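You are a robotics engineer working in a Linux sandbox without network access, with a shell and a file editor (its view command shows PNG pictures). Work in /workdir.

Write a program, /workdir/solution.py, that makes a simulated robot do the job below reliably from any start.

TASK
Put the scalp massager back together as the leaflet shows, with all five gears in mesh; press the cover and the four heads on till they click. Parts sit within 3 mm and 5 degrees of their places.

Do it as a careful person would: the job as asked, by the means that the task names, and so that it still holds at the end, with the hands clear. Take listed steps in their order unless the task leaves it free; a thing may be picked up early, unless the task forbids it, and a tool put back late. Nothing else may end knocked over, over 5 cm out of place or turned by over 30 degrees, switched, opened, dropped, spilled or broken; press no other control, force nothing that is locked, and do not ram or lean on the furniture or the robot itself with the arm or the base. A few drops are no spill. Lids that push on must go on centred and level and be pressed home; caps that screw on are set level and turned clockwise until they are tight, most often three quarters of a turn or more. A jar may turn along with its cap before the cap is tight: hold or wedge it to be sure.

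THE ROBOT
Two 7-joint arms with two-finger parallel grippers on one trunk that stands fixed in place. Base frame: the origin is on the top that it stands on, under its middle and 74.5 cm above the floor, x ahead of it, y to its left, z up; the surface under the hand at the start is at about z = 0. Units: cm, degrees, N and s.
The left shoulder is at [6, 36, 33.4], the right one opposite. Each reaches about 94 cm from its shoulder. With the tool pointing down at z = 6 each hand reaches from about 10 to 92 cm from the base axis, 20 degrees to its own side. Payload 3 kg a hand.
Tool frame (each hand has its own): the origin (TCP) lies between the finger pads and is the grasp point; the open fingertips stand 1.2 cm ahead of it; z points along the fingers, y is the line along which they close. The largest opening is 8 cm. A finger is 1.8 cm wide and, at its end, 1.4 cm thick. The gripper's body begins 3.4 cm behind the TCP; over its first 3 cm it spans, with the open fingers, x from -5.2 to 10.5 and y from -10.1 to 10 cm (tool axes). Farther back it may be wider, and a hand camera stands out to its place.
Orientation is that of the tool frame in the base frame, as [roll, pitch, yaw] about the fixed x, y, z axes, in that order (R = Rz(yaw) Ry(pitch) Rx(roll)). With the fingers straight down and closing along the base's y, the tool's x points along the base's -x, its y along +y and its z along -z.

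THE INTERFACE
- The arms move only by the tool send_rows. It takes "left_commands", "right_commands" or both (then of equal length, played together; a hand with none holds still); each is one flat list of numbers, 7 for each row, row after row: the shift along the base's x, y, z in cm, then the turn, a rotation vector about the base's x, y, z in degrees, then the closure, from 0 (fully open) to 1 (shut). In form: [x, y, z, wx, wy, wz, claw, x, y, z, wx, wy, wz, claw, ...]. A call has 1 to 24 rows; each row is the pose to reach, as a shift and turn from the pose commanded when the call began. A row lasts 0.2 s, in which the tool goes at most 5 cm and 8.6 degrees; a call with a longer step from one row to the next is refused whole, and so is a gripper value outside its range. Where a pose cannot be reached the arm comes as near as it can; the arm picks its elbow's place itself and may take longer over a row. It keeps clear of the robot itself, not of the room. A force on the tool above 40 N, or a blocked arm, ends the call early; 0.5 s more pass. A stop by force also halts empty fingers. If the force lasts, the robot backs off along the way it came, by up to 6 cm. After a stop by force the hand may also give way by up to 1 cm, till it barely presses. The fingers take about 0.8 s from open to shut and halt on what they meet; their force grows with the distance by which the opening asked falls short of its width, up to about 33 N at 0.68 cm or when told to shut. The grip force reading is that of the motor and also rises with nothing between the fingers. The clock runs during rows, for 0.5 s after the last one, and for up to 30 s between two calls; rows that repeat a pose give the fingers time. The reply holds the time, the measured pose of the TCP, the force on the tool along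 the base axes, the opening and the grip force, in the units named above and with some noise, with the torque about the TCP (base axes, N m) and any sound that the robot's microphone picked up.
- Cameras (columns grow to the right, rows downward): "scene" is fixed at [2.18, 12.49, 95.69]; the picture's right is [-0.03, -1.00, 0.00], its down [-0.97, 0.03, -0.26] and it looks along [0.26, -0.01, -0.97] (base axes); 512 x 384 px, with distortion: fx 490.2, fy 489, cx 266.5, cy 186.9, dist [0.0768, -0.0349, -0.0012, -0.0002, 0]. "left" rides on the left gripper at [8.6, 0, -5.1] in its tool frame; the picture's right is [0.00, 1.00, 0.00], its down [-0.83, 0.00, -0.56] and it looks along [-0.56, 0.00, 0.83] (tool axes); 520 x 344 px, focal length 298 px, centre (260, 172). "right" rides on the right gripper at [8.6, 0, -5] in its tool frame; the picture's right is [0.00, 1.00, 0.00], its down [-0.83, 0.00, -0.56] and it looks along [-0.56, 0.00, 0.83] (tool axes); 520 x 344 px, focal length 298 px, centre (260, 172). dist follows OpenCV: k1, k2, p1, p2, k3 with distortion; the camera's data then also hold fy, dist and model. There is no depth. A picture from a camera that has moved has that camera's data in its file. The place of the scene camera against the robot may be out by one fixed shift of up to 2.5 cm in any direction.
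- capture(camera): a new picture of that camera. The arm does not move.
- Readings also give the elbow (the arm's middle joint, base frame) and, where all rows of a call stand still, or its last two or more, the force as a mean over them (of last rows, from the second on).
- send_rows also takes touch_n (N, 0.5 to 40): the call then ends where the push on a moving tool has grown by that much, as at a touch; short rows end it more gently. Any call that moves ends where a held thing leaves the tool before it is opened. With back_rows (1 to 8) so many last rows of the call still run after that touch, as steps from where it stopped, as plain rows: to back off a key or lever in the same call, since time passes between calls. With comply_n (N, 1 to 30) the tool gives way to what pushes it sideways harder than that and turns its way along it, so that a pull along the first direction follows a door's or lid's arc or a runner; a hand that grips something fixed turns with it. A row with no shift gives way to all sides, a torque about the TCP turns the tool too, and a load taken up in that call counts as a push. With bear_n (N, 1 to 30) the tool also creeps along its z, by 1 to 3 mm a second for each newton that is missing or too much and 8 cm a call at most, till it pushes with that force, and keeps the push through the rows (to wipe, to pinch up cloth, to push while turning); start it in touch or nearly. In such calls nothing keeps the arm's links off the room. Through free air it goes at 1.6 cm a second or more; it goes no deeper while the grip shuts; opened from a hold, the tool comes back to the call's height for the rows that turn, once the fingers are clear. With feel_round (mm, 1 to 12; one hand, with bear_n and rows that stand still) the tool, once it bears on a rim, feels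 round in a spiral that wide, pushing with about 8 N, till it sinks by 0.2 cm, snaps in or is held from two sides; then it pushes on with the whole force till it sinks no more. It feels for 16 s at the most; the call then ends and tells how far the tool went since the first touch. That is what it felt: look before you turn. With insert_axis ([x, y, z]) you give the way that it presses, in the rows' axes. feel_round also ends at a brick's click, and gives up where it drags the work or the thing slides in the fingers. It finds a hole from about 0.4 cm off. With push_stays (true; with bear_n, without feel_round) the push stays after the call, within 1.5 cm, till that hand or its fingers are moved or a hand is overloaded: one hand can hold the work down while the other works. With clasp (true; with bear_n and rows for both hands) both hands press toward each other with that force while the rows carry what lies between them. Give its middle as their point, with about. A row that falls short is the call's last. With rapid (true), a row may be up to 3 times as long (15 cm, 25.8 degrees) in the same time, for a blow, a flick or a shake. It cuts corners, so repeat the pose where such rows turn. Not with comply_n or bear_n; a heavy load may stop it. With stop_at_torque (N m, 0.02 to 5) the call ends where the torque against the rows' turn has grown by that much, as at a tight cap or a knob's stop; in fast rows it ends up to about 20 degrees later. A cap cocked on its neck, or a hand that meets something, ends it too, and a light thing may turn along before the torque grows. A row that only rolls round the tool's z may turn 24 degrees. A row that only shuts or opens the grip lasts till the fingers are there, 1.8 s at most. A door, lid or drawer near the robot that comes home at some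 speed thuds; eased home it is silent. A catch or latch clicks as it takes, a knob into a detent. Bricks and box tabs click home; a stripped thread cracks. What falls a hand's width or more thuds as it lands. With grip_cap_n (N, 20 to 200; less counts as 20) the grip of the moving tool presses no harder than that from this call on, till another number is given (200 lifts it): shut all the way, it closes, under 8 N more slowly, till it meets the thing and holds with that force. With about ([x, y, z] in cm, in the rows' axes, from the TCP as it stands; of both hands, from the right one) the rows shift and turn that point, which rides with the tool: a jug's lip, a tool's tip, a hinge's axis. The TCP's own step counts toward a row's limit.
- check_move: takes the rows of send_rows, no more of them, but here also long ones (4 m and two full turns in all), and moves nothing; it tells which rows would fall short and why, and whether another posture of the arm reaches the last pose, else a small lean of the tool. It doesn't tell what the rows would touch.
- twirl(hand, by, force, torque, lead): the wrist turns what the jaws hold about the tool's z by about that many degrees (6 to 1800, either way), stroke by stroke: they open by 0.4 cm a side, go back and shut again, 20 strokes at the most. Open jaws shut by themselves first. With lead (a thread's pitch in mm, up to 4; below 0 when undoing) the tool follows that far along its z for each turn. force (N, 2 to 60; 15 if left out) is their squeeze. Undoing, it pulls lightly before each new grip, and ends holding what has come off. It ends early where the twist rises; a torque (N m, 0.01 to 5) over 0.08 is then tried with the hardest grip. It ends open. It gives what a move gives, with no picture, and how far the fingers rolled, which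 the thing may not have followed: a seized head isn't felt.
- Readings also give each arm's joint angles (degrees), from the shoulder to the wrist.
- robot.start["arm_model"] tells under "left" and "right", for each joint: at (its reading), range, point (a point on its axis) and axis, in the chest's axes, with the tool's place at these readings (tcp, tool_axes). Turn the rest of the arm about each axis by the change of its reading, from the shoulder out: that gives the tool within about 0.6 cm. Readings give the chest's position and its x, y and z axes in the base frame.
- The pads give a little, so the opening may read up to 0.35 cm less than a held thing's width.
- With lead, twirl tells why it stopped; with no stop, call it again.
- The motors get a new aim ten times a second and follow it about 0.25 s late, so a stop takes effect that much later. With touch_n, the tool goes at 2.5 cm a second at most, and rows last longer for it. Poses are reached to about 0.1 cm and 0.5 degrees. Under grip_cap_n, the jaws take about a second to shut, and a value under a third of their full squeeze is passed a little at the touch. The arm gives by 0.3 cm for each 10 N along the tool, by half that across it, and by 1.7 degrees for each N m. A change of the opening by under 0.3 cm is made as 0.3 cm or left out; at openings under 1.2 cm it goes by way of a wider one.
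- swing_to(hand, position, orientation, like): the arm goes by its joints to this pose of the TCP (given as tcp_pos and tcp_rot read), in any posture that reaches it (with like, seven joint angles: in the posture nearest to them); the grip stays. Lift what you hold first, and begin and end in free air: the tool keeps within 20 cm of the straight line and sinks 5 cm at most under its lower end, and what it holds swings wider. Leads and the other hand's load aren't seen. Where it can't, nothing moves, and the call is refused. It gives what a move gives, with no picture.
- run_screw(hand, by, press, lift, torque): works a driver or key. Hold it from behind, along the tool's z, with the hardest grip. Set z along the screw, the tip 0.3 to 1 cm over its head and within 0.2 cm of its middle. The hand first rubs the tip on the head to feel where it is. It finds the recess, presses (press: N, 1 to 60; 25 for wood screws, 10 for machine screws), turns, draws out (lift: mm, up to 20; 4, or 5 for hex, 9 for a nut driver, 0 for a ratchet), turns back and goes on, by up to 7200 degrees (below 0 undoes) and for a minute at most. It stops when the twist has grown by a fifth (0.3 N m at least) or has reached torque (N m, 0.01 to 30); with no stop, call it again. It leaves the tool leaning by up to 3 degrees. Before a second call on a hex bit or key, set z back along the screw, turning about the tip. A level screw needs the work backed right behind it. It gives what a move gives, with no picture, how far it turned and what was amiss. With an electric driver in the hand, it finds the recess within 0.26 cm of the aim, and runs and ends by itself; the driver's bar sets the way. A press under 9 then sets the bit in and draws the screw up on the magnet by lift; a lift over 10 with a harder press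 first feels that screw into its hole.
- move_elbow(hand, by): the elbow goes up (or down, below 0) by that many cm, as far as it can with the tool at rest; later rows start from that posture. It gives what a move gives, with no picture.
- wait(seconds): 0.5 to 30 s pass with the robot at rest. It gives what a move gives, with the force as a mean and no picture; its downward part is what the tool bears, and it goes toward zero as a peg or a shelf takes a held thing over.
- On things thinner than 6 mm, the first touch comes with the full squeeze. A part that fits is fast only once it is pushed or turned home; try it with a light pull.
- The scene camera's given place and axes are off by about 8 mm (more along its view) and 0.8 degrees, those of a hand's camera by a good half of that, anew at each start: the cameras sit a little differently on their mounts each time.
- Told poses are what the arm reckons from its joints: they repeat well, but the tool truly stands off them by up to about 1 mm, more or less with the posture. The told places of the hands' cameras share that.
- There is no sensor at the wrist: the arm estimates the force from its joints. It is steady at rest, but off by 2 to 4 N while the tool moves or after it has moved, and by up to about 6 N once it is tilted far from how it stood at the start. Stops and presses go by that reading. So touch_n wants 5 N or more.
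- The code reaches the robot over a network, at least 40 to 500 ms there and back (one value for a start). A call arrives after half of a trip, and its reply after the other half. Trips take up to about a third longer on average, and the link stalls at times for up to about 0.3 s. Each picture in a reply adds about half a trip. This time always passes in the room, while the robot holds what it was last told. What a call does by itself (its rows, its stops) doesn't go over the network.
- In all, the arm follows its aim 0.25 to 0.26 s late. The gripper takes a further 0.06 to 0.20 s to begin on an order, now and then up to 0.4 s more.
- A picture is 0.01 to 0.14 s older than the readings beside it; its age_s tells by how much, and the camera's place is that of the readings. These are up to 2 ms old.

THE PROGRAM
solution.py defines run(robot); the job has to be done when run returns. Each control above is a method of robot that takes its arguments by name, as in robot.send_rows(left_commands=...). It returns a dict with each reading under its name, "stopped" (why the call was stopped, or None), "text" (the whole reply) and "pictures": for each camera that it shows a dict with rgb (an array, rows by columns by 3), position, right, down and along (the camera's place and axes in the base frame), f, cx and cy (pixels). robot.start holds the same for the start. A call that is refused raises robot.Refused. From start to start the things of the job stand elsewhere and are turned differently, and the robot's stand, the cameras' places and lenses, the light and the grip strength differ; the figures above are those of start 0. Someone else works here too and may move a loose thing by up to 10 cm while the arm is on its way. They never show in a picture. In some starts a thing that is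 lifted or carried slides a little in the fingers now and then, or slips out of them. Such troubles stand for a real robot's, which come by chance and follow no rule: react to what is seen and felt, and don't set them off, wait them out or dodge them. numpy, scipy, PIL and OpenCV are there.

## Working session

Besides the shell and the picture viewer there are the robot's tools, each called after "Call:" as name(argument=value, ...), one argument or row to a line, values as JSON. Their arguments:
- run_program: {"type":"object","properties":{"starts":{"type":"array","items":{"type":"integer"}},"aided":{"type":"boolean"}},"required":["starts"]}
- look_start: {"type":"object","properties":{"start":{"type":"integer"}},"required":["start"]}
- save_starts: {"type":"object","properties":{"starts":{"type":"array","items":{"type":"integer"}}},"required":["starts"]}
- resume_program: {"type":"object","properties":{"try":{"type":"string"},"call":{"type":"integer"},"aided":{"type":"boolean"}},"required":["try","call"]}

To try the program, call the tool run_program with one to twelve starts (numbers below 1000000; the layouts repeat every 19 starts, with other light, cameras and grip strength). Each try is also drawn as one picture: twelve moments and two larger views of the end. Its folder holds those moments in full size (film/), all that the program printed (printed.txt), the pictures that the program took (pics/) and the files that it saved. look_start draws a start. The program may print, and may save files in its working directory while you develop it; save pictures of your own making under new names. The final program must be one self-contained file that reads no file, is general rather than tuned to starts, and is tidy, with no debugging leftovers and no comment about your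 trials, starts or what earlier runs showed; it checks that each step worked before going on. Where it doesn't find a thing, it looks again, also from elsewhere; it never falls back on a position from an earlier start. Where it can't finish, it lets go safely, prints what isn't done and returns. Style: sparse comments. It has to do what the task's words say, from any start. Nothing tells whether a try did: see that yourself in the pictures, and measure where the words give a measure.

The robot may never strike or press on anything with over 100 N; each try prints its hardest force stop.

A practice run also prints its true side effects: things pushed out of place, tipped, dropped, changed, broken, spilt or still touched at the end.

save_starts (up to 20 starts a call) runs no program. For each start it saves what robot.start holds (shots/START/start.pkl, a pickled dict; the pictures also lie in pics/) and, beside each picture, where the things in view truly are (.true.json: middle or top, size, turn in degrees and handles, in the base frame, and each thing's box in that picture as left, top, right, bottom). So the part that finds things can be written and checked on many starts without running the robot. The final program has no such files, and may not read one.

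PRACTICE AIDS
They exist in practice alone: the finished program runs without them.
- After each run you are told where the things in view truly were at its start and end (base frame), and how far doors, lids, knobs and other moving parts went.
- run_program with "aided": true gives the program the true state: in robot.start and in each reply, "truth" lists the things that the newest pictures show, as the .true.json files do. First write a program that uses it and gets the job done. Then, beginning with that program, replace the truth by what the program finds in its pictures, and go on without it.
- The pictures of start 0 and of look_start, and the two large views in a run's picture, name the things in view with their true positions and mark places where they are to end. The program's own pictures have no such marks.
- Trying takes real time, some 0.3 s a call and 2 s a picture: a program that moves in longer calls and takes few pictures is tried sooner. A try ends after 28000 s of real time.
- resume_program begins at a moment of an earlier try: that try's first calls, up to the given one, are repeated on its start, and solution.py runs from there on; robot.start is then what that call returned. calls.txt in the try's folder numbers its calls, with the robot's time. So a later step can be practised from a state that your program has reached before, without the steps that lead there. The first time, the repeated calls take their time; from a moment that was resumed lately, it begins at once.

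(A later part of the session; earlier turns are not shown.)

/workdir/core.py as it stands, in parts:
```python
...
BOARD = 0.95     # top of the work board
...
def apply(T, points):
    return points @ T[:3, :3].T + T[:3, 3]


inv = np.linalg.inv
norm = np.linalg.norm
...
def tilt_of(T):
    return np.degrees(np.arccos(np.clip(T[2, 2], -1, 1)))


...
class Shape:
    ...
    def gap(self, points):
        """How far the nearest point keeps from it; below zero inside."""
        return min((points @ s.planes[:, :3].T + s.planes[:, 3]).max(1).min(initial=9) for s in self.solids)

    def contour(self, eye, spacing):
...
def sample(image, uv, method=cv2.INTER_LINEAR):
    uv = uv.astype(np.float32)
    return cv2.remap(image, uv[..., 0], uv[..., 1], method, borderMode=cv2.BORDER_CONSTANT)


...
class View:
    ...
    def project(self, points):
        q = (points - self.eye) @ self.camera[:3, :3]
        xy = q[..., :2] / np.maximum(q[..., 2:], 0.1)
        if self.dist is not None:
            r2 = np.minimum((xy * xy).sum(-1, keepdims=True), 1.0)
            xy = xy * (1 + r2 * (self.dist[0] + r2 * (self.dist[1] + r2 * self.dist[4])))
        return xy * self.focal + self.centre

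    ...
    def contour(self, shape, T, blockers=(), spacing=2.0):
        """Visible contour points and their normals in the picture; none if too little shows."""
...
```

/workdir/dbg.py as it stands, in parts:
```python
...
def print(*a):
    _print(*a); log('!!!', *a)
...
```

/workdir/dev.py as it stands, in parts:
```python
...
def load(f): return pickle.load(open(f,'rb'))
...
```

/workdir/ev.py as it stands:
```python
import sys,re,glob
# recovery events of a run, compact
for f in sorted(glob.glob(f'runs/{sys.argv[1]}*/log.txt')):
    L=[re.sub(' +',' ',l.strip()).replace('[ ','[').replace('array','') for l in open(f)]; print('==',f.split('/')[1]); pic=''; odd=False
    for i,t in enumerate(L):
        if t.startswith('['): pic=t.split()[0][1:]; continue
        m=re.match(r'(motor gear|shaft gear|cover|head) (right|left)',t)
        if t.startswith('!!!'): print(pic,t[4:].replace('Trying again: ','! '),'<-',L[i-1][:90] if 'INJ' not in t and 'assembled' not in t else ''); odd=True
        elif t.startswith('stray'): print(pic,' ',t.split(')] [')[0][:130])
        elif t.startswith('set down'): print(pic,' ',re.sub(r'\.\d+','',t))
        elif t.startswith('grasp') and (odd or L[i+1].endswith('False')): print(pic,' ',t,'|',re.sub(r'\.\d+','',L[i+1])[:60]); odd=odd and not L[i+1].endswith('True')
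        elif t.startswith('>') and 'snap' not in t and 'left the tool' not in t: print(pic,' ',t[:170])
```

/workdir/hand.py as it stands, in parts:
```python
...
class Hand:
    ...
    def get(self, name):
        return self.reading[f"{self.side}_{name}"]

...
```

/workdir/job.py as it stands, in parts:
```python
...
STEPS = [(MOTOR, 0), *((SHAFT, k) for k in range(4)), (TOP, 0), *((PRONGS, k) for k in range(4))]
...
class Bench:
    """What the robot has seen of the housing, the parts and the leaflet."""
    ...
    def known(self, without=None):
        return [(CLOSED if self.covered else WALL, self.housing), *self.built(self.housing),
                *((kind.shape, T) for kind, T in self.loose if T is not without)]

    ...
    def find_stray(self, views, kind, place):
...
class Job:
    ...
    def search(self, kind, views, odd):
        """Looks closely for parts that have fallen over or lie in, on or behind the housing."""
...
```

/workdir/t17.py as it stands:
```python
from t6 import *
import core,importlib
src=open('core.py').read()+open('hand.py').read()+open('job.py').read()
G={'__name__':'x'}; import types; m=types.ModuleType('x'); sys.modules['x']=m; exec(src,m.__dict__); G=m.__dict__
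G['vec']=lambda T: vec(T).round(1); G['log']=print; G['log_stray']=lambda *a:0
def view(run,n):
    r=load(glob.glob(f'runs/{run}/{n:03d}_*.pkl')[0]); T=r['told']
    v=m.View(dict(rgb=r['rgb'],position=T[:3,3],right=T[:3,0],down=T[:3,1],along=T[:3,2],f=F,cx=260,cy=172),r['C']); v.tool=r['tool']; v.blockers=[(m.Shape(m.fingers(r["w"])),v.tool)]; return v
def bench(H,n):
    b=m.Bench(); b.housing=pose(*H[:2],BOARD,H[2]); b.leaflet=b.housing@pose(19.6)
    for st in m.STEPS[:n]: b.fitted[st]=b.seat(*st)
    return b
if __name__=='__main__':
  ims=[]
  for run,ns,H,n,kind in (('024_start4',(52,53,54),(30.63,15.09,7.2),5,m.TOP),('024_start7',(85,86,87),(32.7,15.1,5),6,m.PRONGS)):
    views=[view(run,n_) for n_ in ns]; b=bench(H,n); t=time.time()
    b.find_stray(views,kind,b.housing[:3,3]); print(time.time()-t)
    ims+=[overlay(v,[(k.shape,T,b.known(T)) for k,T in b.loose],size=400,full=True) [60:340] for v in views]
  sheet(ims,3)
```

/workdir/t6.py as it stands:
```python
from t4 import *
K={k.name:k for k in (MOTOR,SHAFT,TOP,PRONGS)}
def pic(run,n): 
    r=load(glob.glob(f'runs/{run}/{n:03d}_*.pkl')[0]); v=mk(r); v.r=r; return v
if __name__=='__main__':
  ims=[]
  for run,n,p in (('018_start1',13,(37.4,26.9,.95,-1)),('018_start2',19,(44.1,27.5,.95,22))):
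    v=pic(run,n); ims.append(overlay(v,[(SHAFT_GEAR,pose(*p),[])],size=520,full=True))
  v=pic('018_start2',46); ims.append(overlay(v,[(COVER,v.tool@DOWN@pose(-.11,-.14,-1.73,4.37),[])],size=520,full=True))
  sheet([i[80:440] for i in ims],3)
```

```bash
cd /workdir && python3 ev.py 025 | cut -c1-200 | head -190
```

```text
== 025_start1
13 ! the shaft gear is not where it was. <- found [36.85 27.38 0.95 0. 0. 8.57] 0.0 moved [-0.47 0.43 0. 0. 0. 9.73]
17   grasp right 35 1 gap 2.5 cost -1.92 w 1.3 yaw 6 lean 0 rel 0 | shaft gear right [44 26 0 -0. -0. -9] True
20 ! INJECTED shaft gear 1 at 0.0. <- 
27   grasp right 35 1 gap 2.05 cost -1.94 w 1.3 yaw 165 lean 0 rel 0 | shaft gear right [28 30 0 -0. -0. -3] True
46 ! INJECTED shaft gear 4 at 5.8. <- 
52   stray shaft gear [(([42.73, 18.66, 2.69, -16.71, 115.09, 4.83]), 116, 0.38
52   grasp right 22 1 gap 1.3 cost 0.35 w 3.6 yaw 194 lean 15 rel 102 | shaft gear right [42 18 2 -16 115 4] False
54   set down [40 30 2 0 66 0] tilt 66 lean 36 yaw 180 w 3
60   grasp right 35 1 gap 4.17 cost -1.82 w 1.3 yaw 225 lean 0 rel 0 | shaft gear right [39 30 0 -0. -0. -2] True
78 assembled up to stop <- 
== 025_start10
8 ! INJECTED motor gear 0 at 8.2. <- 
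14   grasp right 14 1 gap 0.15 cost -0.37 w 1.4 yaw 138 lean 0 rel 0 | motor gear right [27 22 0 -0. -0. -11] True
17 ! the motor gear is not seen to sit well in the fingers. <- held [0.16 -0.05 -2. 0. -0. -164.98] 0.03 w 1.28
18   set down [25 26 1 -0. -0. -151 ] tilt 0 lean 0 yaw 0 w 1
19   grasp right 35 1 gap 1.21 cost -1.27 w 1.4 yaw -31 lean 0 rel 0 | motor gear right [26. 26 0 0. 0. -1 ] True
40 ! INJECTED shaft gear 3 at 1.9. <- 
46   stray shaft gear [(([29.55, 13.3 , 6.34, 3.69, 117.78, -20.46]), 117, 0.53
46   grasp right 31 1 gap 4.59 cost -1.99 w 1.3 yaw 51 lean 0 rel 0 | shaft gear right [40 35 0 0. -0. 6] True
50 ! the shaft gear has turned too far in the fingers. <- hover 5.5 off [0.01 0.06 -0.02 -0.25 -0.04 -0.14] gap -0.38
51   set down [36 30 1. 0. 0. -46] tilt 0 lean 0 yaw 0 w 1
57   stray shaft gear [(([29.55, 13.3 , 6.38, 3.66, 117.76, -20.71]), 117, 0.55
57   grasp right 7 1 gap 0.7 cost 0.1 w 0.65 yaw 68 lean 30 rel 90 | shaft gear right [29 13 6 3 117 -20] False
59   set down [32 34 2 -20 76 -24] tilt 78 lean 12 yaw 90 w 0
65   stray shaft gear [(([31.39, 18.49, 9.2 , 68.83, 110.65, -62.81]), 118, 0.18
67   stray shaft gear [(([33.36, 34.98, 2.81, 0.08, 116.66, -0.2 ]), 117, 0.46
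67   grasp right 164 3 gap 1.06 cost -0.07 w 0.65 yaw 85 lean 33 rel 90 | shaft gear right [33 34 2 0 116 -0 ] False
69   set down [32 34 2 -13 77 -16] tilt 78 lean 12 yaw 90 w 0
75   stray shaft gear [(([37.67, 17.04, 5.37, 127.23, 2.1 , -97.58]), 103, 0.21
77   stray shaft gear [(([33.38, 34.84, 2.64, 15.64, 114.66, 9.39]), 116, 0.46
77   grasp right 104 3 gap 1.06 cost -0.08 w 0.65 yaw 86 lean 29 rel 90 | shaft gear right [33 34 2 15 114 9] False
79   set down [32 34 2 -0 78 -0] tilt 78 lean 12 yaw 90 w 0
85   stray shaft gear [(([33.74, 20.01, 5.54, 84.03, 62.75, -57.3 ]), 99, 0.32
85   grasp right 2 1 gap 0.2 cost 0.98 w 0.65 yaw -5 lean 35 rel 90 | shaft gear right [33 20 5 84 62 -57 ] False
86   > right 811.5 at [29.94 18.8 9.77] for [30.12 18.71 9.24] w 1.4 []
86 ! the fingers met something on their way to the shaft gear. <- > right 811.5 at [29.94 18.8 9.77] for [30.12 18.71 9.24] w 1.4 []
92   stray shaft gear [(([32.61, 17.3 , 9.79, 96.49, 92.44, -38.54]), 128, 0.15
95   stray shaft gear [(([16.99, 21.23, 2.01, -19.69, 71.28, -21.58]), 73, 0.36
95   grasp right 452 2 gap 1.72 cost -1.51 w 1.3 yaw -6 lean 30 rel 48 | shaft gear right [16 21 2 -19 71 -21] False
96 ! the shaft gear is not where it was. <- found [17.73 20.76 2.01 -16.46 72.53 -16.98] 0.09 moved [0.42 -0.35 0.69 -0.26 0.56 5.32]
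102   stray shaft gear [(([27.71, 15.63, 6.51, -16.19, -93.36, 16.44]), 94, 0.17
105   stray shaft gear [(([26.78, 15.79, 7.19, -3.04, 77.29, -1.9 ]), 77, 0.3
108   stray shaft gear [(([17.34, 11.4 , 3.21, -145.94, -5.47, 99.09]), 112, 0.37
108   grasp right 337 6 gap 5.11 cost -0.59 w 0.65 yaw 88 lean 22 rel 90 | shaft gear right [17 11 3 -145 -5 99] False
110 ! the fingers did not close on the shaft gear. <- found [17.46 10.21 3.19 144.14 -10.05 -93.7 ] 0.23 moved [0.05 0.41 0.01 -0.58 0.67 6.01]
116   stray shaft gear [(([33.22, 16.68, 9.34, -42.76, -48.69, -87.41]), 58, 0.15
119   stray shaft gear [(([17.31, 13.37, 1.56, 7.79, 63.94, 16.15]), 64, 0.35
119   grasp right 427 1 gap 1.59 cost -1.51 w 1.3 yaw 5 lean 17 rel 48 | shaft gear right [17 13 1 7 63 16] False
120 ! the shaft gear is not where it was. <- found [17.43 13.65 1.56 10.39 64.84 19.52] 0.14 moved [0.14 0.24 0.12 0.54 1.01 4. ]
126   stray shaft gear [(([41.78, 4.86, 2.51, 42.48, -53.19, 104.75]), 58, 0.19
129   stray shaft gear [(([14.5 , 9.29, 1.53, 13.12, 106.8 , 9.61]), 107, 0.21
132   stray shaft gear [(([21.69, -9.33, 1.46, -82.81, 73.25, 62.06]), 102, 0.26
134   stray shaft gear [(([33.51, 35.01, 2.71, 0.4 , 116.31, -0.34]), 116, 0.49
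134   grasp right 128 2 gap 1.11 cost -0.11 w 0.65 yaw 87 lean 28 rel 90 | shaft gear right [33 35 2 0 116 -0] False
136   set down [32 34 2 -7 77 -8] tilt 77 lean 12 yaw 90 w 0
136 Not in place: shaft gear, shaft gear, cover, head, head, head, head <- set down [32.22 34.98 2.7 -7.18 77.07 -8.72] tilt 77 lean 12 yaw 90 w 0.64
== 025_start12
14 ! INJECTED shaft gear 1 at 0.0. <- 
20   grasp right 36 1 gap 2.5 cost -1.92 w 1.3 yaw 94 lean 0 rel 0 | shaft gear right [45 26 0 0. -0. -8] True
29 ! INJECTED shaft gear 3 at 8.1. <- 
35   stray shaft gear [(([30.01, 22.83, 2.73, -8.94, 129.49, 65.22]), 117, 0.4
35   grasp right 20 2 gap 1.09 cost 0.6 w 3.6 yaw 67 lean 17 rel 114 | shaft gear right [30 22 2 -8 129 65] False
37   set down [38 30 3 74 -89 -99] tilt 96 lean 18 yaw 150 w 3
43   stray shaft gear [(([41.01, 14.92, 2.79, 7.54, 88.98, 6.28]), 89, 0.32
43   grasp right 65 1 gap 0.96 cost -1.23 w 1.3 yaw 181 lean 19 rel 72 | shaft gear right [41 14 2 7 88 6] False
44 ! the shaft gear is not where it was. <- found [41.93 15.91 2.78 4.8 88.66 3.06] -0.02 moved [0.18 0.99 0.91 0.25 -0.49 -3.8 ]
50   stray shaft gear [(([37.29, 19.7 , 5.48, 86.77, 57.22, -54.8 ]), 98, 0.32
50   grasp right 2 1 gap 0.19 cost 0.98 w 0.65 yaw -6 lean 30 rel 90 | shaft gear right [37 19 5 86 57 -54 ] False
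52 ! the shaft gear is not where it was. <- found [35.86 19.26 5.44 81.2 71.22 -65.19] 0.21 moved [-0.15 -0.43 0.5 0.85 0.9 -6.45]
58   stray shaft gear [(([40.94, 16.2 , 2.85, -20.54, 87.26, -15.21]), 89, 0.28
61   stray shaft gear [(([38.21, 31.08, 2.75, -138.19, 23.58, 80.74]), 118, 0.45
61   grasp right 111 3 gap 1.84 cost -0.24 w 1.3 yaw 152 lean 4 rel 114 | shaft gear right [38 31 2 -138 23 80] False
63 ! the shaft gear slipped out of the fingers. <- > right 558.6 at [36.39 32.28 11.9 ] for [36.43 32.39 13. ] w 0.0 ['stopped in row 11 (rig
69   stray shaft gear [(([40.98, 14.81, 4.82, 6.32, 89.25, 6.68]), 89, 0.24
72   stray shaft gear [(([37.29, 31.28, 2.81, -134.03, 53.8 , 84.71]), 118, 0.5
72   grasp right 130 3 gap 2.0 cost -0.33 w 1.3 yaw 146 lean 2 rel 120 | shaft gear right [37 31 2 -134 53 84] False
74   set down [38 30 3 -111 40 116] tilt 90 lean 30 yaw 150 w 1
80   stray shaft gear [(([34.83, 9.68, 5.87, 82.26, -50.26, 44.02]), 93, 0.24
83   stray shaft gear [(([37.21, 31.13, 2.78, -112.62, 58.9 , 59.16]), 117, 0.4
83   grasp right 62 2 gap 2.04 cost -0.32 w 1.3 yaw 113 lean 4 rel 114 | shaft gear right [37 31 2 -112 58 59] False
85   set down [38 30 2 -102 18 109] tilt 84 lean 30 yaw 150 w 1
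91   stray shaft gear [(([40.82, 16.64, 5.79, -127.93, -13.08, 124.75]), 92, 0.23
94   stray shaft gear [(([37.35, 30.06, 2.84, 147.87, -27.33, -89.93]), 118, 0.47
94   grasp right 134 3 gap 2.61 cost 0.13 w 3.6 yaw 167 lean 13 rel 120 | shaft gear right [37 30 2 147 -27 -89] False
96   set down [38 31 2 139 -0 -113] tilt 102 lean 18 yaw 180 w 3
102   stray shaft gear [(([35.44, 9.66, 5.97, 72.32, -68.72, 65.03]), 92, 0.24
105   stray shaft gear [(([38.23, 31.01, 2.77, 154.2 , -0.95, -92.54]), 118, 0.46
105   grasp right 140 1 gap 1.4 cost -0.51 w 1.3 yaw 0 lean 22 rel 96 | shaft gear right [38 31 2 154 -0 -92] False
107   set down [40 26 2 -15 58 26] tilt 60 lean 36 yaw 210 w 1
113   grasp right 13 1 gap 0.67 cost -1.29 w 1.3 yaw 20 lean 0 rel 0 | shaft gear right [40 24 0 0. -0. 7] True
141 assembled up to stop <- 
== 025_start3
14 ! INJECTED shaft gear 1 at 6.5. <- 
21   grasp right 35 1 gap 0.67 cost -1.33 w 1.3 yaw 44 lean 0 rel 0 | shaft gear right [36 24 0 0. -0. -0] True
46 ! INJECTED shaft gear 4 at 3.2. <- 
53   stray shaft gear [(([37.55, 15.92, 6.92, 36.92, 85.32, -14.98]), 93, 0.56
53   grasp right 76 1 gap 0.08 cost 0.06 w 1.3 yaw 146 lean 22 rel 72 | shaft gear right [37 15 6 36 85 -14] False
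55   set down [40 30 1 -1 24 51] tilt 24 lean 48 yaw 210 w 1
59   grasp right 36 1 gap 2.38 cost -1.98 w 1.3 yaw 124 lean 0 rel 0 | shaft gear right [40 30 0 0. -0. -10] True
77 assembled up to stop <- 
== 025_start8
7 ! the motor gear is not where it was. <- found [27.98 26.25 0.95 -0. 0. 6.75] 0.01 moved [-0.33 0.41 -0. -0. -0. 0.17]
13   grasp right 35 1 gap 0.15 cost -0.36 w 1.4 yaw 129 lean 0 rel 0 | motor gear right [24 17 0 -0. -0. 9] True
16 ! the motor gear is not seen to sit well in the fingers. <- held [0.08 -0.02 -2.05 -0. -0. -129.84] 0.11 w 1.3
17   set down [27 26. 1 -0. -0. -120] tilt 0 lean 0 yaw 0 w 1
23   grasp right 35 1 gap 1.62 cost -1.5 w 1.4 yaw -24 lean 0 rel 0 | motor gear right [27 25 0 -0. -0. 6] True
26 ! INJECTED motor gear 0 at 1.9. <- 
32   stray motor gear [(([33.34, 15.86, 4.5 , 0.12, -0.88, -132.65]), 1, 0.54
32   grasp right 34 1 gap 0.45 cost -0.93 w 1.4 yaw 147 lean 5 rel 6 | motor gear right [33 15 4 0 -0 -132] False
34   set down [27 26. 1 0. -0. -100] tilt 0 lean 6 yaw 180 w 1
35   grasp right 35 1 gap 0.66 cost -1.21 w 1.4 yaw 77 lean 0 rel 0 | motor gear right [28 26 0 -0. 0. -13] True
66 ! INJECTED shaft gear 4 at 0.0. <- 
75   grasp right 5 1 gap 2.23 cost -1.99 w 1.88 yaw 3 lean 0 rel 0 | cover right [44 -1 0 0. -0. 3] True
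84 assembled up to stop <- 
```

```bash
cd /workdir && export OMP_NUM_THREADS=1 OPENBLAS_NUM_THREADS=1 && cat > sh2.py <<'E'
import sys,glob,pickle,cv2,numpy as np
cols=int(sys.argv[1]); ims=[]
for a in sys.argv[2:]:
    d,i=a.split(':')
    f=glob.glob(f'runs/{d}/{int(i):03d}_*.pkl')[0]; r=pickle.load(open(f,'rb')); im=np.ascontiguousarray(r['rgb'][::-1,::-1])
    cv2.putText(im,d+' '+f.split('/')[-1],(3,14),0,.5,(255,255,0),1); ims.append(im)
while len(ims)%cols: ims.append(ims[0]*0)
cv2.imwrite('pics/v1.png',np.vstack([np.hstack(ims[i:i+cols]) for i in range(0,len(ims),cols)])[...,::-1])
E
python3 sh2.py 3 025_start10:15 025_start10:16 025_start10:17 025_start8:14 025_start8:15 025_start8:16; grep -n -A12 '\[14 ' runs/025_start10/log.txt | cut -c1-170; grep -n -A12 '\[13 ' runs/025_start8/log.txt| cut -c1-170
```

```text
51:  [14 circle t=79.5]
52-   housing [32.35 14.59  0.95  0.    0.    2.87] 0.98
53-   housing [32.32 14.62  0.95  0.    0.    2.93] 0.97
54-   housing [32.27 14.59  0.95  0.    0.    2.99] 0.98
55-   inspect [ 0.62  0.05 -0.04  0.37  0.54 -3.54] 0.02 motor gear 0
56-      part motor gear [27.6 22.1] 0.37 3 True
57-   grasp right 14 1 gap 0.15 cost -0.37 w 1.4 yaw 138 lean 0 rel 0
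58-motor gear right [ 27.62  22.15   0.95  -0.    -0.   -11.64] True
59-  [15 fetch t=83.9]
60-   found [ 27.6   22.16   0.95  -0.    -0.   -11.94] 0.44 moved [-0.02  0.01 -0.   -0.   -0.   -0.3 ]
61-  [16 fetch t=88.6]
62-   found [ 27.57  22.13   0.95  -0.    -0.   -12.8 ] 0.54 moved [-0.03 -0.03  0.   -0.    0.   -0.85]
63-  [17 fetch t=93.1]
50:  [13 circle t=55.9]
51-   housing [34.21 14.28  0.95  0.    0.   -0.57] 0.98
52-   housing [34.19 14.28  0.95  0.    0.   -0.55] 0.98
53-   housing [34.23 14.26  0.95  0.    0.   -0.59] 0.98
54-   inspect [ 0.72 -0.21  0.07 -0.28 -0.08 -5.39] 0.0 motor gear 0
55-      part motor gear [24.9 17.3] 0.47 3 True
56-   grasp right 35 1 gap 0.15 cost -0.36 w 1.4 yaw 129 lean 0 rel 0
57-motor gear right [24.91 17.33  0.95 -0.   -0.    9.36] True
58-  [14 fetch t=59.8]
59-   found [24.94 17.4   0.95 -0.   -0.    9.2 ] 0.41 moved [ 0.03  0.07 -0.   -0.   -0.   -0.16]
60-  [15 fetch t=64.0]
61-   found [24.98 17.36  0.95 -0.   -0.    9.16] 0.54 moved [ 0.03 -0.05 -0.   -0.   -0.   -0.04]
62-  [16 fetch t=68.0]
```

View /workdir/pics/v1.png

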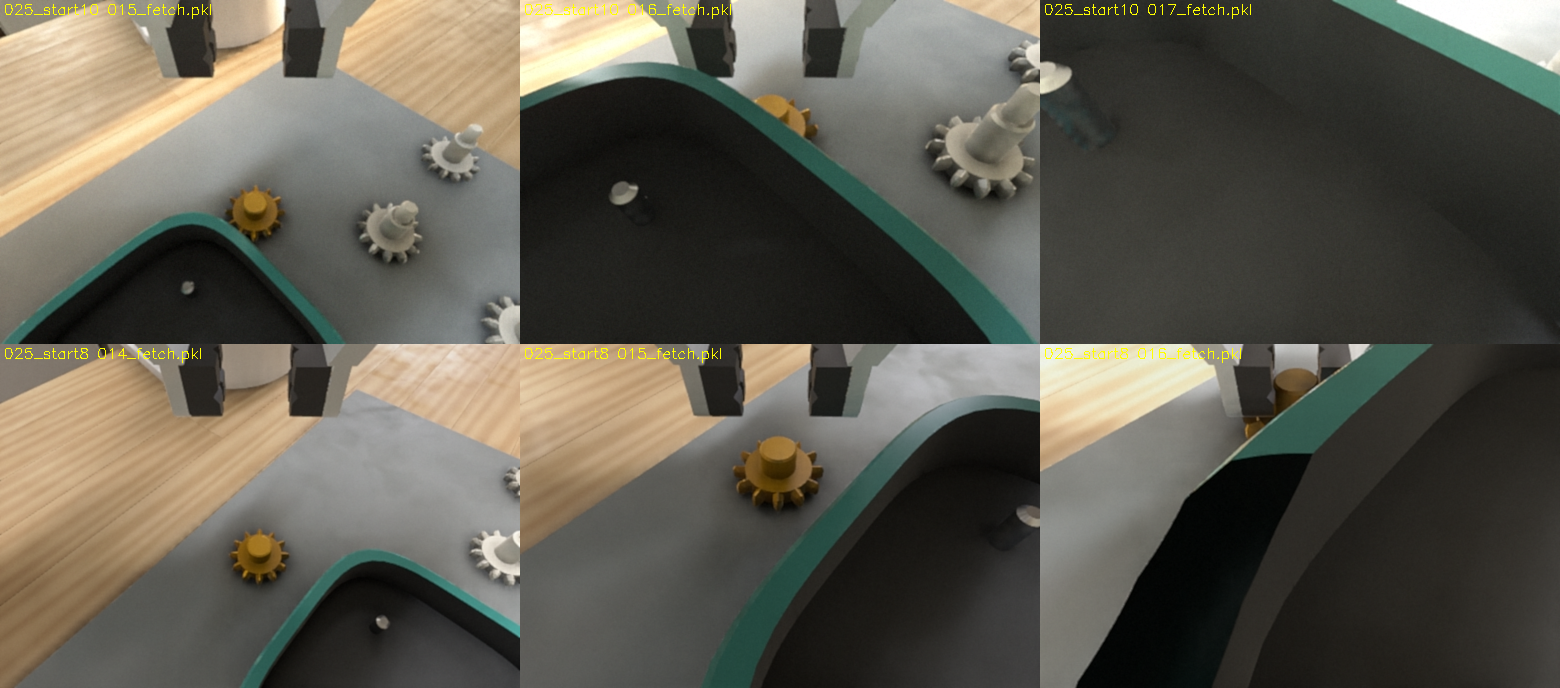

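```bash
cd /workdir && grep -h 'stray' runs/02[2-5]*/log.txt | sed 's/array//; s/  */ /g' | awk '{print}' | python3 -c "
import sys,re
for l in sys.stdin:
    m=re.search(r'stray ([a-z ]+) \[\(\(\[(.*?)\]\), (\d+), ([\d.]+)\)\] \[\(([\d.]+), (\d+)\)',l)
    if m and float(m[4])>0.23: print(m[1],[round(float(x),1) for x in m[2].split(',')[:3]],'tilt',m[3],'s',m[4],'w',m[6])
" | sort -k1,1 -t' ' -s | awk '{printf "%s | ", $0; if (NR%2==0) print ""}'; grep -n 'board' start0/pics/000_scene*.json | head -3; ls shots | head -30; python3 - <<'E'
import json,glob
for f in sorted(glob.glob('/workdir/shots/*/pics/*scene*.true.json'))[:3]:
    d=json.load(open(f)); 
    print([ (t.get('name'), t.get('middle') or t.get('top'), t.get('size')) for t in (d if isinstance(d,list) else d.get('things',[])) if not re.search('gear|head',t.get('name'))] if (re:=__import__('re')) else 0)
E
```

```text
cover [38.6, 7.6, 4.4] tilt 44 s 0.85 w 35 | cover [36.7, 8.0, 4.0] tilt 33 s 0.84 w 33 | 
cover [35.6, 8.5, 4.8] tilt 49 s 0.81 w 33 | cover [35.6, 8.7, 4.4] tilt 43 s 0.83 w 34 | 
cover [35.5, 7.9, 4.6] tilt 45 s 0.82 w 33 | cover [45.9, 14.8, 7.0] tilt 129 s 0.63 w 17 | 
cover [45.4, 15.2, 7.5] tilt 129 s 0.63 w 17 | cover [45.3, 15.3, 7.5] tilt 130 s 0.64 w 18 | 
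cover [30.6, 15.1, 6.3] tilt 0 s 0.84 w 32 | cover [35.4, 8.8, 5.0] tilt 52 s 0.8 w 32 | 
cover [36.6, 8.4, 4.2] tilt 37 s 0.86 w 35 | head [33.8, 14.7, 7.8] tilt 90 s 0.6 w 14 | 
head [37.0, 27.6, 2.1] tilt 90 s 0.64 w 13 | head [35.9, 28.4, 2.1] tilt 90 s 0.65 w 13 | 
head [35.2, 28.5, 2.0] tilt 89 s 0.63 w 13 | head [33.3, 18.1, 7.6] tilt 36 s 0.24 w 5 | 
head [36.0, 29.1, 2.1] tilt 90 s 0.62 w 12 | head [28.7, 30.1, 2.0] tilt 89 s 0.63 w 12 | 
head [35.6, 28.0, 2.1] tilt 89 s 0.64 w 13 | head [32.9, 17.9, 8.2] tilt 158 s 0.47 w 5 | 
head [32.8, 17.9, 8.8] tilt 168 s 0.58 w 7 | head [33.7, 10.6, 7.8] tilt 128 s 0.45 w 9 | 
head [34.1, 10.2, 6.6] tilt 0 s 0.69 w 18 | head [29.6, 12.8, 7.6] tilt 51 s 0.67 w 18 | 
motor gear [33.3, 15.9, 4.5] tilt 1 s 0.54 w 14 | shaft gear [42.7, 18.7, 2.7] tilt 116 s 0.38 w 9 | 
shaft gear [29.6, 13.3, 6.3] tilt 117 s 0.53 w 14 | shaft gear [29.6, 13.3, 6.4] tilt 117 s 0.55 w 15 | 
shaft gear [33.4, 35.0, 2.8] tilt 117 s 0.46 w 9 | shaft gear [33.4, 34.8, 2.6] tilt 116 s 0.46 w 10 | 
shaft gear [33.7, 20.0, 5.5] tilt 99 s 0.32 w 6 | shaft gear [17.0, 21.2, 2.0] tilt 73 s 0.36 w 8 | 
shaft gear [26.8, 15.8, 7.2] tilt 77 s 0.3 w 8 | shaft gear [17.3, 11.4, 3.2] tilt 112 s 0.37 w 9 | 
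shaft gear [17.3, 13.4, 1.6] tilt 64 s 0.35 w 8 | shaft gear [21.7, -9.3, 1.5] tilt 102 s 0.26 w 6 | 
shaft gear [33.5, 35.0, 2.7] tilt 116 s 0.49 w 10 | shaft gear [30.0, 22.8, 2.7] tilt 117 s 0.4 w 10 | 
shaft gear [41.0, 14.9, 2.8] tilt 89 s 0.32 w 6 | shaft gear [37.3, 19.7, 5.5] tilt 98 s 0.32 w 6 | 
shaft gear [40.9, 16.2, 2.9] tilt 89 s 0.28 w 5 | shaft gear [38.2, 31.1, 2.8] tilt 118 s 0.45 w 11 | 
shaft gear [41.0, 14.8, 4.8] tilt 89 s 0.24 w 5 | shaft gear [37.3, 31.3, 2.8] tilt 118 s 0.5 w 12 | 
shaft gear [34.8, 9.7, 5.9] tilt 93 s 0.24 w 5 | shaft gear [37.2, 31.1, 2.8] tilt 117 s 0.4 w 10 | 
shaft gear [37.4, 30.1, 2.8] tilt 118 s 0.47 w 11 | shaft gear [35.4, 9.7, 6.0] tilt 92 s 0.24 w 5 | 
shaft gear [38.2, 31.0, 2.8] tilt 118 s 0.46 w 11 | shaft gear [37.5, 15.9, 6.9] tilt 93 s 0.56 w 14 | 
0
1
10
11
12
13
14
15
16
17
18
2
3
4
5
6
7
8
9
[('scalp massager', None, [10.4, 10.4, 5.4]), ('leaflet', None, [42.0, 19.3, 26.5]), ('work board', None, [46.0, 53.0, 0.9])]
[('scalp massager', None, [10.4, 10.4, 5.4]), ('leaflet', None, [42.0, 19.3, 26.5]), ('work board', None, [46.0, 53.0, 0.9])]
[('scalp massager', None, [10.4, 10.4, 5.4]), ('leaflet', None, [42.0, 19.3, 26.5]), ('work board', None, [46.0, 53.0, 0.9])]
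```

View /workdir/start0/pics/000_scene.png

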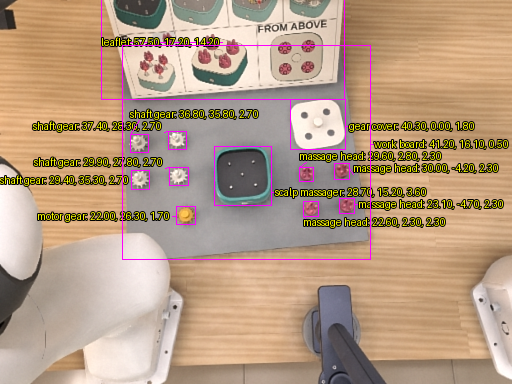

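```bash
cd /workdir && export OMP_NUM_THREADS=1 OPENBLAS_NUM_THREADS=1 && ls runs/02[45]*/stray_*.pkl | wc -l && cat > t18.py <<'E'
from t17 import *
import pickle
from multiprocessing import Pool
KK={k.name:k for k in (m.MOTOR,m.SHAFT,m.TOP,m.PRONGS)}
def case(f):
    d=load(f); run=f.split('/')[1]
    b=m.Bench(); b.housing,b.leaflet,b.phase=d['H'],d['leaflet'],d['phase']
    b.fitted={m.STEPS[i]:T for i,T in d['fitted'].items()}; b.loose=[(KK[k],T) for k,T in d['loose']]
    return b,[view(run,n) for n in d['views']],KK[d['kind']],d['place']
def work(f):
    b,views,kind,place=case(f); res=[]; orig=m.resolve
    def rec(*a):
        r=orig(*a); res.append(r); return r
    m.resolve=rec; G['log']=lambda *a:0; known=b.known(); t=time.time()
    b.find_stray(views,kind,place); m.resolve=orig
    return f,res,time.time()-t
if __name__=='__main__':
    with Pool(2) as p: out=p.map(work,sorted(glob.glob('runs/02[45]*/stray_*.pkl')),1)
    pickle.dump(out,open('stray_bench.pkl','wb')); print([round(o[2]) for o in out])
E
timeout 570 python3 t18.py
```

```text
34
```

```bash
cd /workdir && export OMP_NUM_THREADS=1 OPENBLAS_NUM_THREADS=1 && (timeout 3000 python3 t18.py > t18.out 2>&1; cat t18.out)
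```

```text
Still running in the background as job /tmp/bash_jobs.1000/6ad33bde8eac (pid 5596).
```

```bash
cd /workdir && export OMP_NUM_THREADS=1 OPENBLAS_NUM_THREADS=1 && cat t18.out && cat > t19.py <<'E'
from t18 import *
out=load('stray_bench.pkl')
def alt(views,kind,T,known):
    S=[];A=[]
    for v in views:
        p,n=v.contour(kind.shape,T,known)
        if len(p):
            d=np.stack([n[:,0]**2-n[:,1]**2,2*n[:,0]*n[:,1]],1); s=(m.sample(v.grain,v.project(p[None]))[0]*d).sum(1)
            # linear part in direction
            X=np.c_[np.ones(len(d)),d]; c=np.linalg.lstsq(X,s,rcond=None)[0]
            S.append((c[0],np.hypot(c[1],c[2]),s.mean())); A.append(len(p))
    S=np.array(S); return np.average(S,0,A), S[:,2].round(2)
for f,res,t in out:
    b,views,kind,place=case(f); known=b.known()
    def possible(T):
        points = m.apply(T, np.vstack([*kind.shape.clouds, *(solid.middle for solid in kind.shape.solids)]))
        ceiling = 10 if m.norm(T[:2, 3] - known[0][1][:2, 3]) < 7 + kind.radius else BOARD + 0.5
        return -0.4 < points[:, 2].min() < ceiling and all(shape.gap(m.apply(m.inv(P), points)) > -0.35 for shape, P in known)
    r=next((r for r in sorted(res,key=lambda r:-r[2]) if possible(r[0])),None)
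    if r is None or r[1]<0.2: continue
    a,s=alt(views,kind,r[0],known)
    print(f.split('/')[1][4:],f.split('_')[-3],kind.name[:5],r[0][:3,3].round(1),round(m.tilt_of(r[0])),round(r[1],2),'|',a.round(2),round(a[0]-a[1],2),s)
E
python3 t19.py
```

```text
[49, 51, 52, 51, 27, 50, 28, 51, 51, 45, 46, 50, 45, 52, 48, 52, 55, 48, 28, 48, 47, 48, 49, 52, 55, 60, 61, 58, 61, 55, 52, 50, 50, 32]
start1 052 shaft [42.7 18.7  2.7] 116 0.38 | [0.38 0.1  0.38] 0.28 [0.36 0.36 0.42]
start10 046 shaft [29.6 13.3  6.3] 117 0.53 | [0.54 0.06 0.53] 0.48 [0.46 0.54 0.61]
start10 057 shaft [29.6 13.3  6.4] 117 0.55 | [0.56 0.07 0.55] 0.49 [0.47 0.6  0.6 ]
start10 067 shaft [33.4 35.   2.8] 117 0.46 | [0.46 0.12 0.46] 0.34 [0.47 0.46]
start10 075 shaft [37.7 17.   5.4] 103 0.21 | [0.08 0.59 0.21] -0.51 [0.11 0.23 0.25]
start10 077 shaft [33.4 34.8  2.6] 116 0.46 | [0.46 0.07 0.46] 0.4 [0.43 0.5 ]
start10 085 shaft [33.7 20.   5.5] 99 0.32 | [0.2  0.44 0.32] -0.24 [0.36 0.16 0.43]
start10 095 shaft [17.  21.2  2. ] 73 0.36 | [0.2  0.46 0.36] -0.26 [0.36 0.35 0.37]
start10 105 shaft [26.8 15.8  7.2] 77 0.3 | [0.21 0.38 0.3 ] -0.17 [0.22 0.41 0.23]
start10 108 shaft [17.3 11.4  3.2] 112 0.37 | [0.17 0.56 0.37] -0.39 [0.38 0.37 0.38]
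start10 119 shaft [17.3 13.4  1.6] 64 0.35 | [0.18 0.5  0.35] -0.32 [0.39 0.22 0.44]
start10 129 shaft [14.5  9.3  1.5] 107 0.21 | [0.1  0.35 0.21] -0.25 [0.09 0.39 0.14]
start10 132 shaft [21.7 -9.3  1.5] 102 0.26 | [0.18 0.29 0.26] -0.11 [0.32 0.16 0.3 ]
start10 134 shaft [33.5 35.   2.7] 116 0.49 | [0.49 0.04 0.49] 0.45 [0.5  0.49]
start12 035 shaft [30.  22.8  2.7] 117 0.4 | [0.41 0.18 0.4 ] 0.23 [0.43 0.33 0.41]
start12 043 shaft [41.  14.9  2.8] 89 0.32 | [0.17 0.44 0.32] -0.27 [-0.01  0.03  0.47]
start12 050 shaft [37.3 19.7  5.5] 98 0.32 | [0.18 0.44 0.32] -0.26 [0.43 0.11 0.39]
start12 058 shaft [40.9 16.2  2.9] 89 0.28 | [0.16 0.41 0.28] -0.25 [-0.01  0.07  0.39]
start12 061 shaft [38.2 31.1  2.8] 118 0.45 | [0.45 0.14 0.45] 0.31 [0.53 0.4  0.42]
start12 069 shaft [41.  14.8  4.8] 89 0.24 | [0.12 0.33 0.24] -0.2 [-0.01 -0.    0.46]
start12 072 shaft [37.3 31.3  2.8] 118 0.5 | [0.52 0.15 0.5 ] 0.37 [0.53 0.46 0.51]
start12 080 shaft [34.8  9.7  5.9] 93 0.24 | [0.15 0.38 0.24] -0.23 [0.03 0.47 0.1 ]
start12 083 shaft [37.2 31.1  2.8] 117 0.4 | [0.4  0.15 0.4 ] 0.25 [0.41 0.36 0.41]
start12 091 shaft [40.8 16.6  5.8] 92 0.23 | [0.14 0.41 0.23] -0.27 [0.11 0.24 0.34]
start12 094 shaft [37.3 30.1  2.8] 118 0.47 | [0.49 0.13 0.47] 0.36 [0.47 0.42 0.52]
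start12 102 shaft [35.4  9.7  6. ] 92 0.24 | [0.16 0.36 0.24] -0.2 [0.07 0.46 0.1 ]
start12 105 shaft [38.2 31.   2.8] 118 0.46 | [0.49 0.16 0.46] 0.33 [0.45 0.48 0.45]
start3 053 shaft [37.6 15.9  6.9] 93 0.56 | [0.57 0.1  0.56] 0.47 [0.36 0.67 0.66]
start8 032 motor [33.3 15.9  4.5] 1 0.54 | [0.54 0.09 0.54] 0.44 [0.62 0.5  0.52]
```

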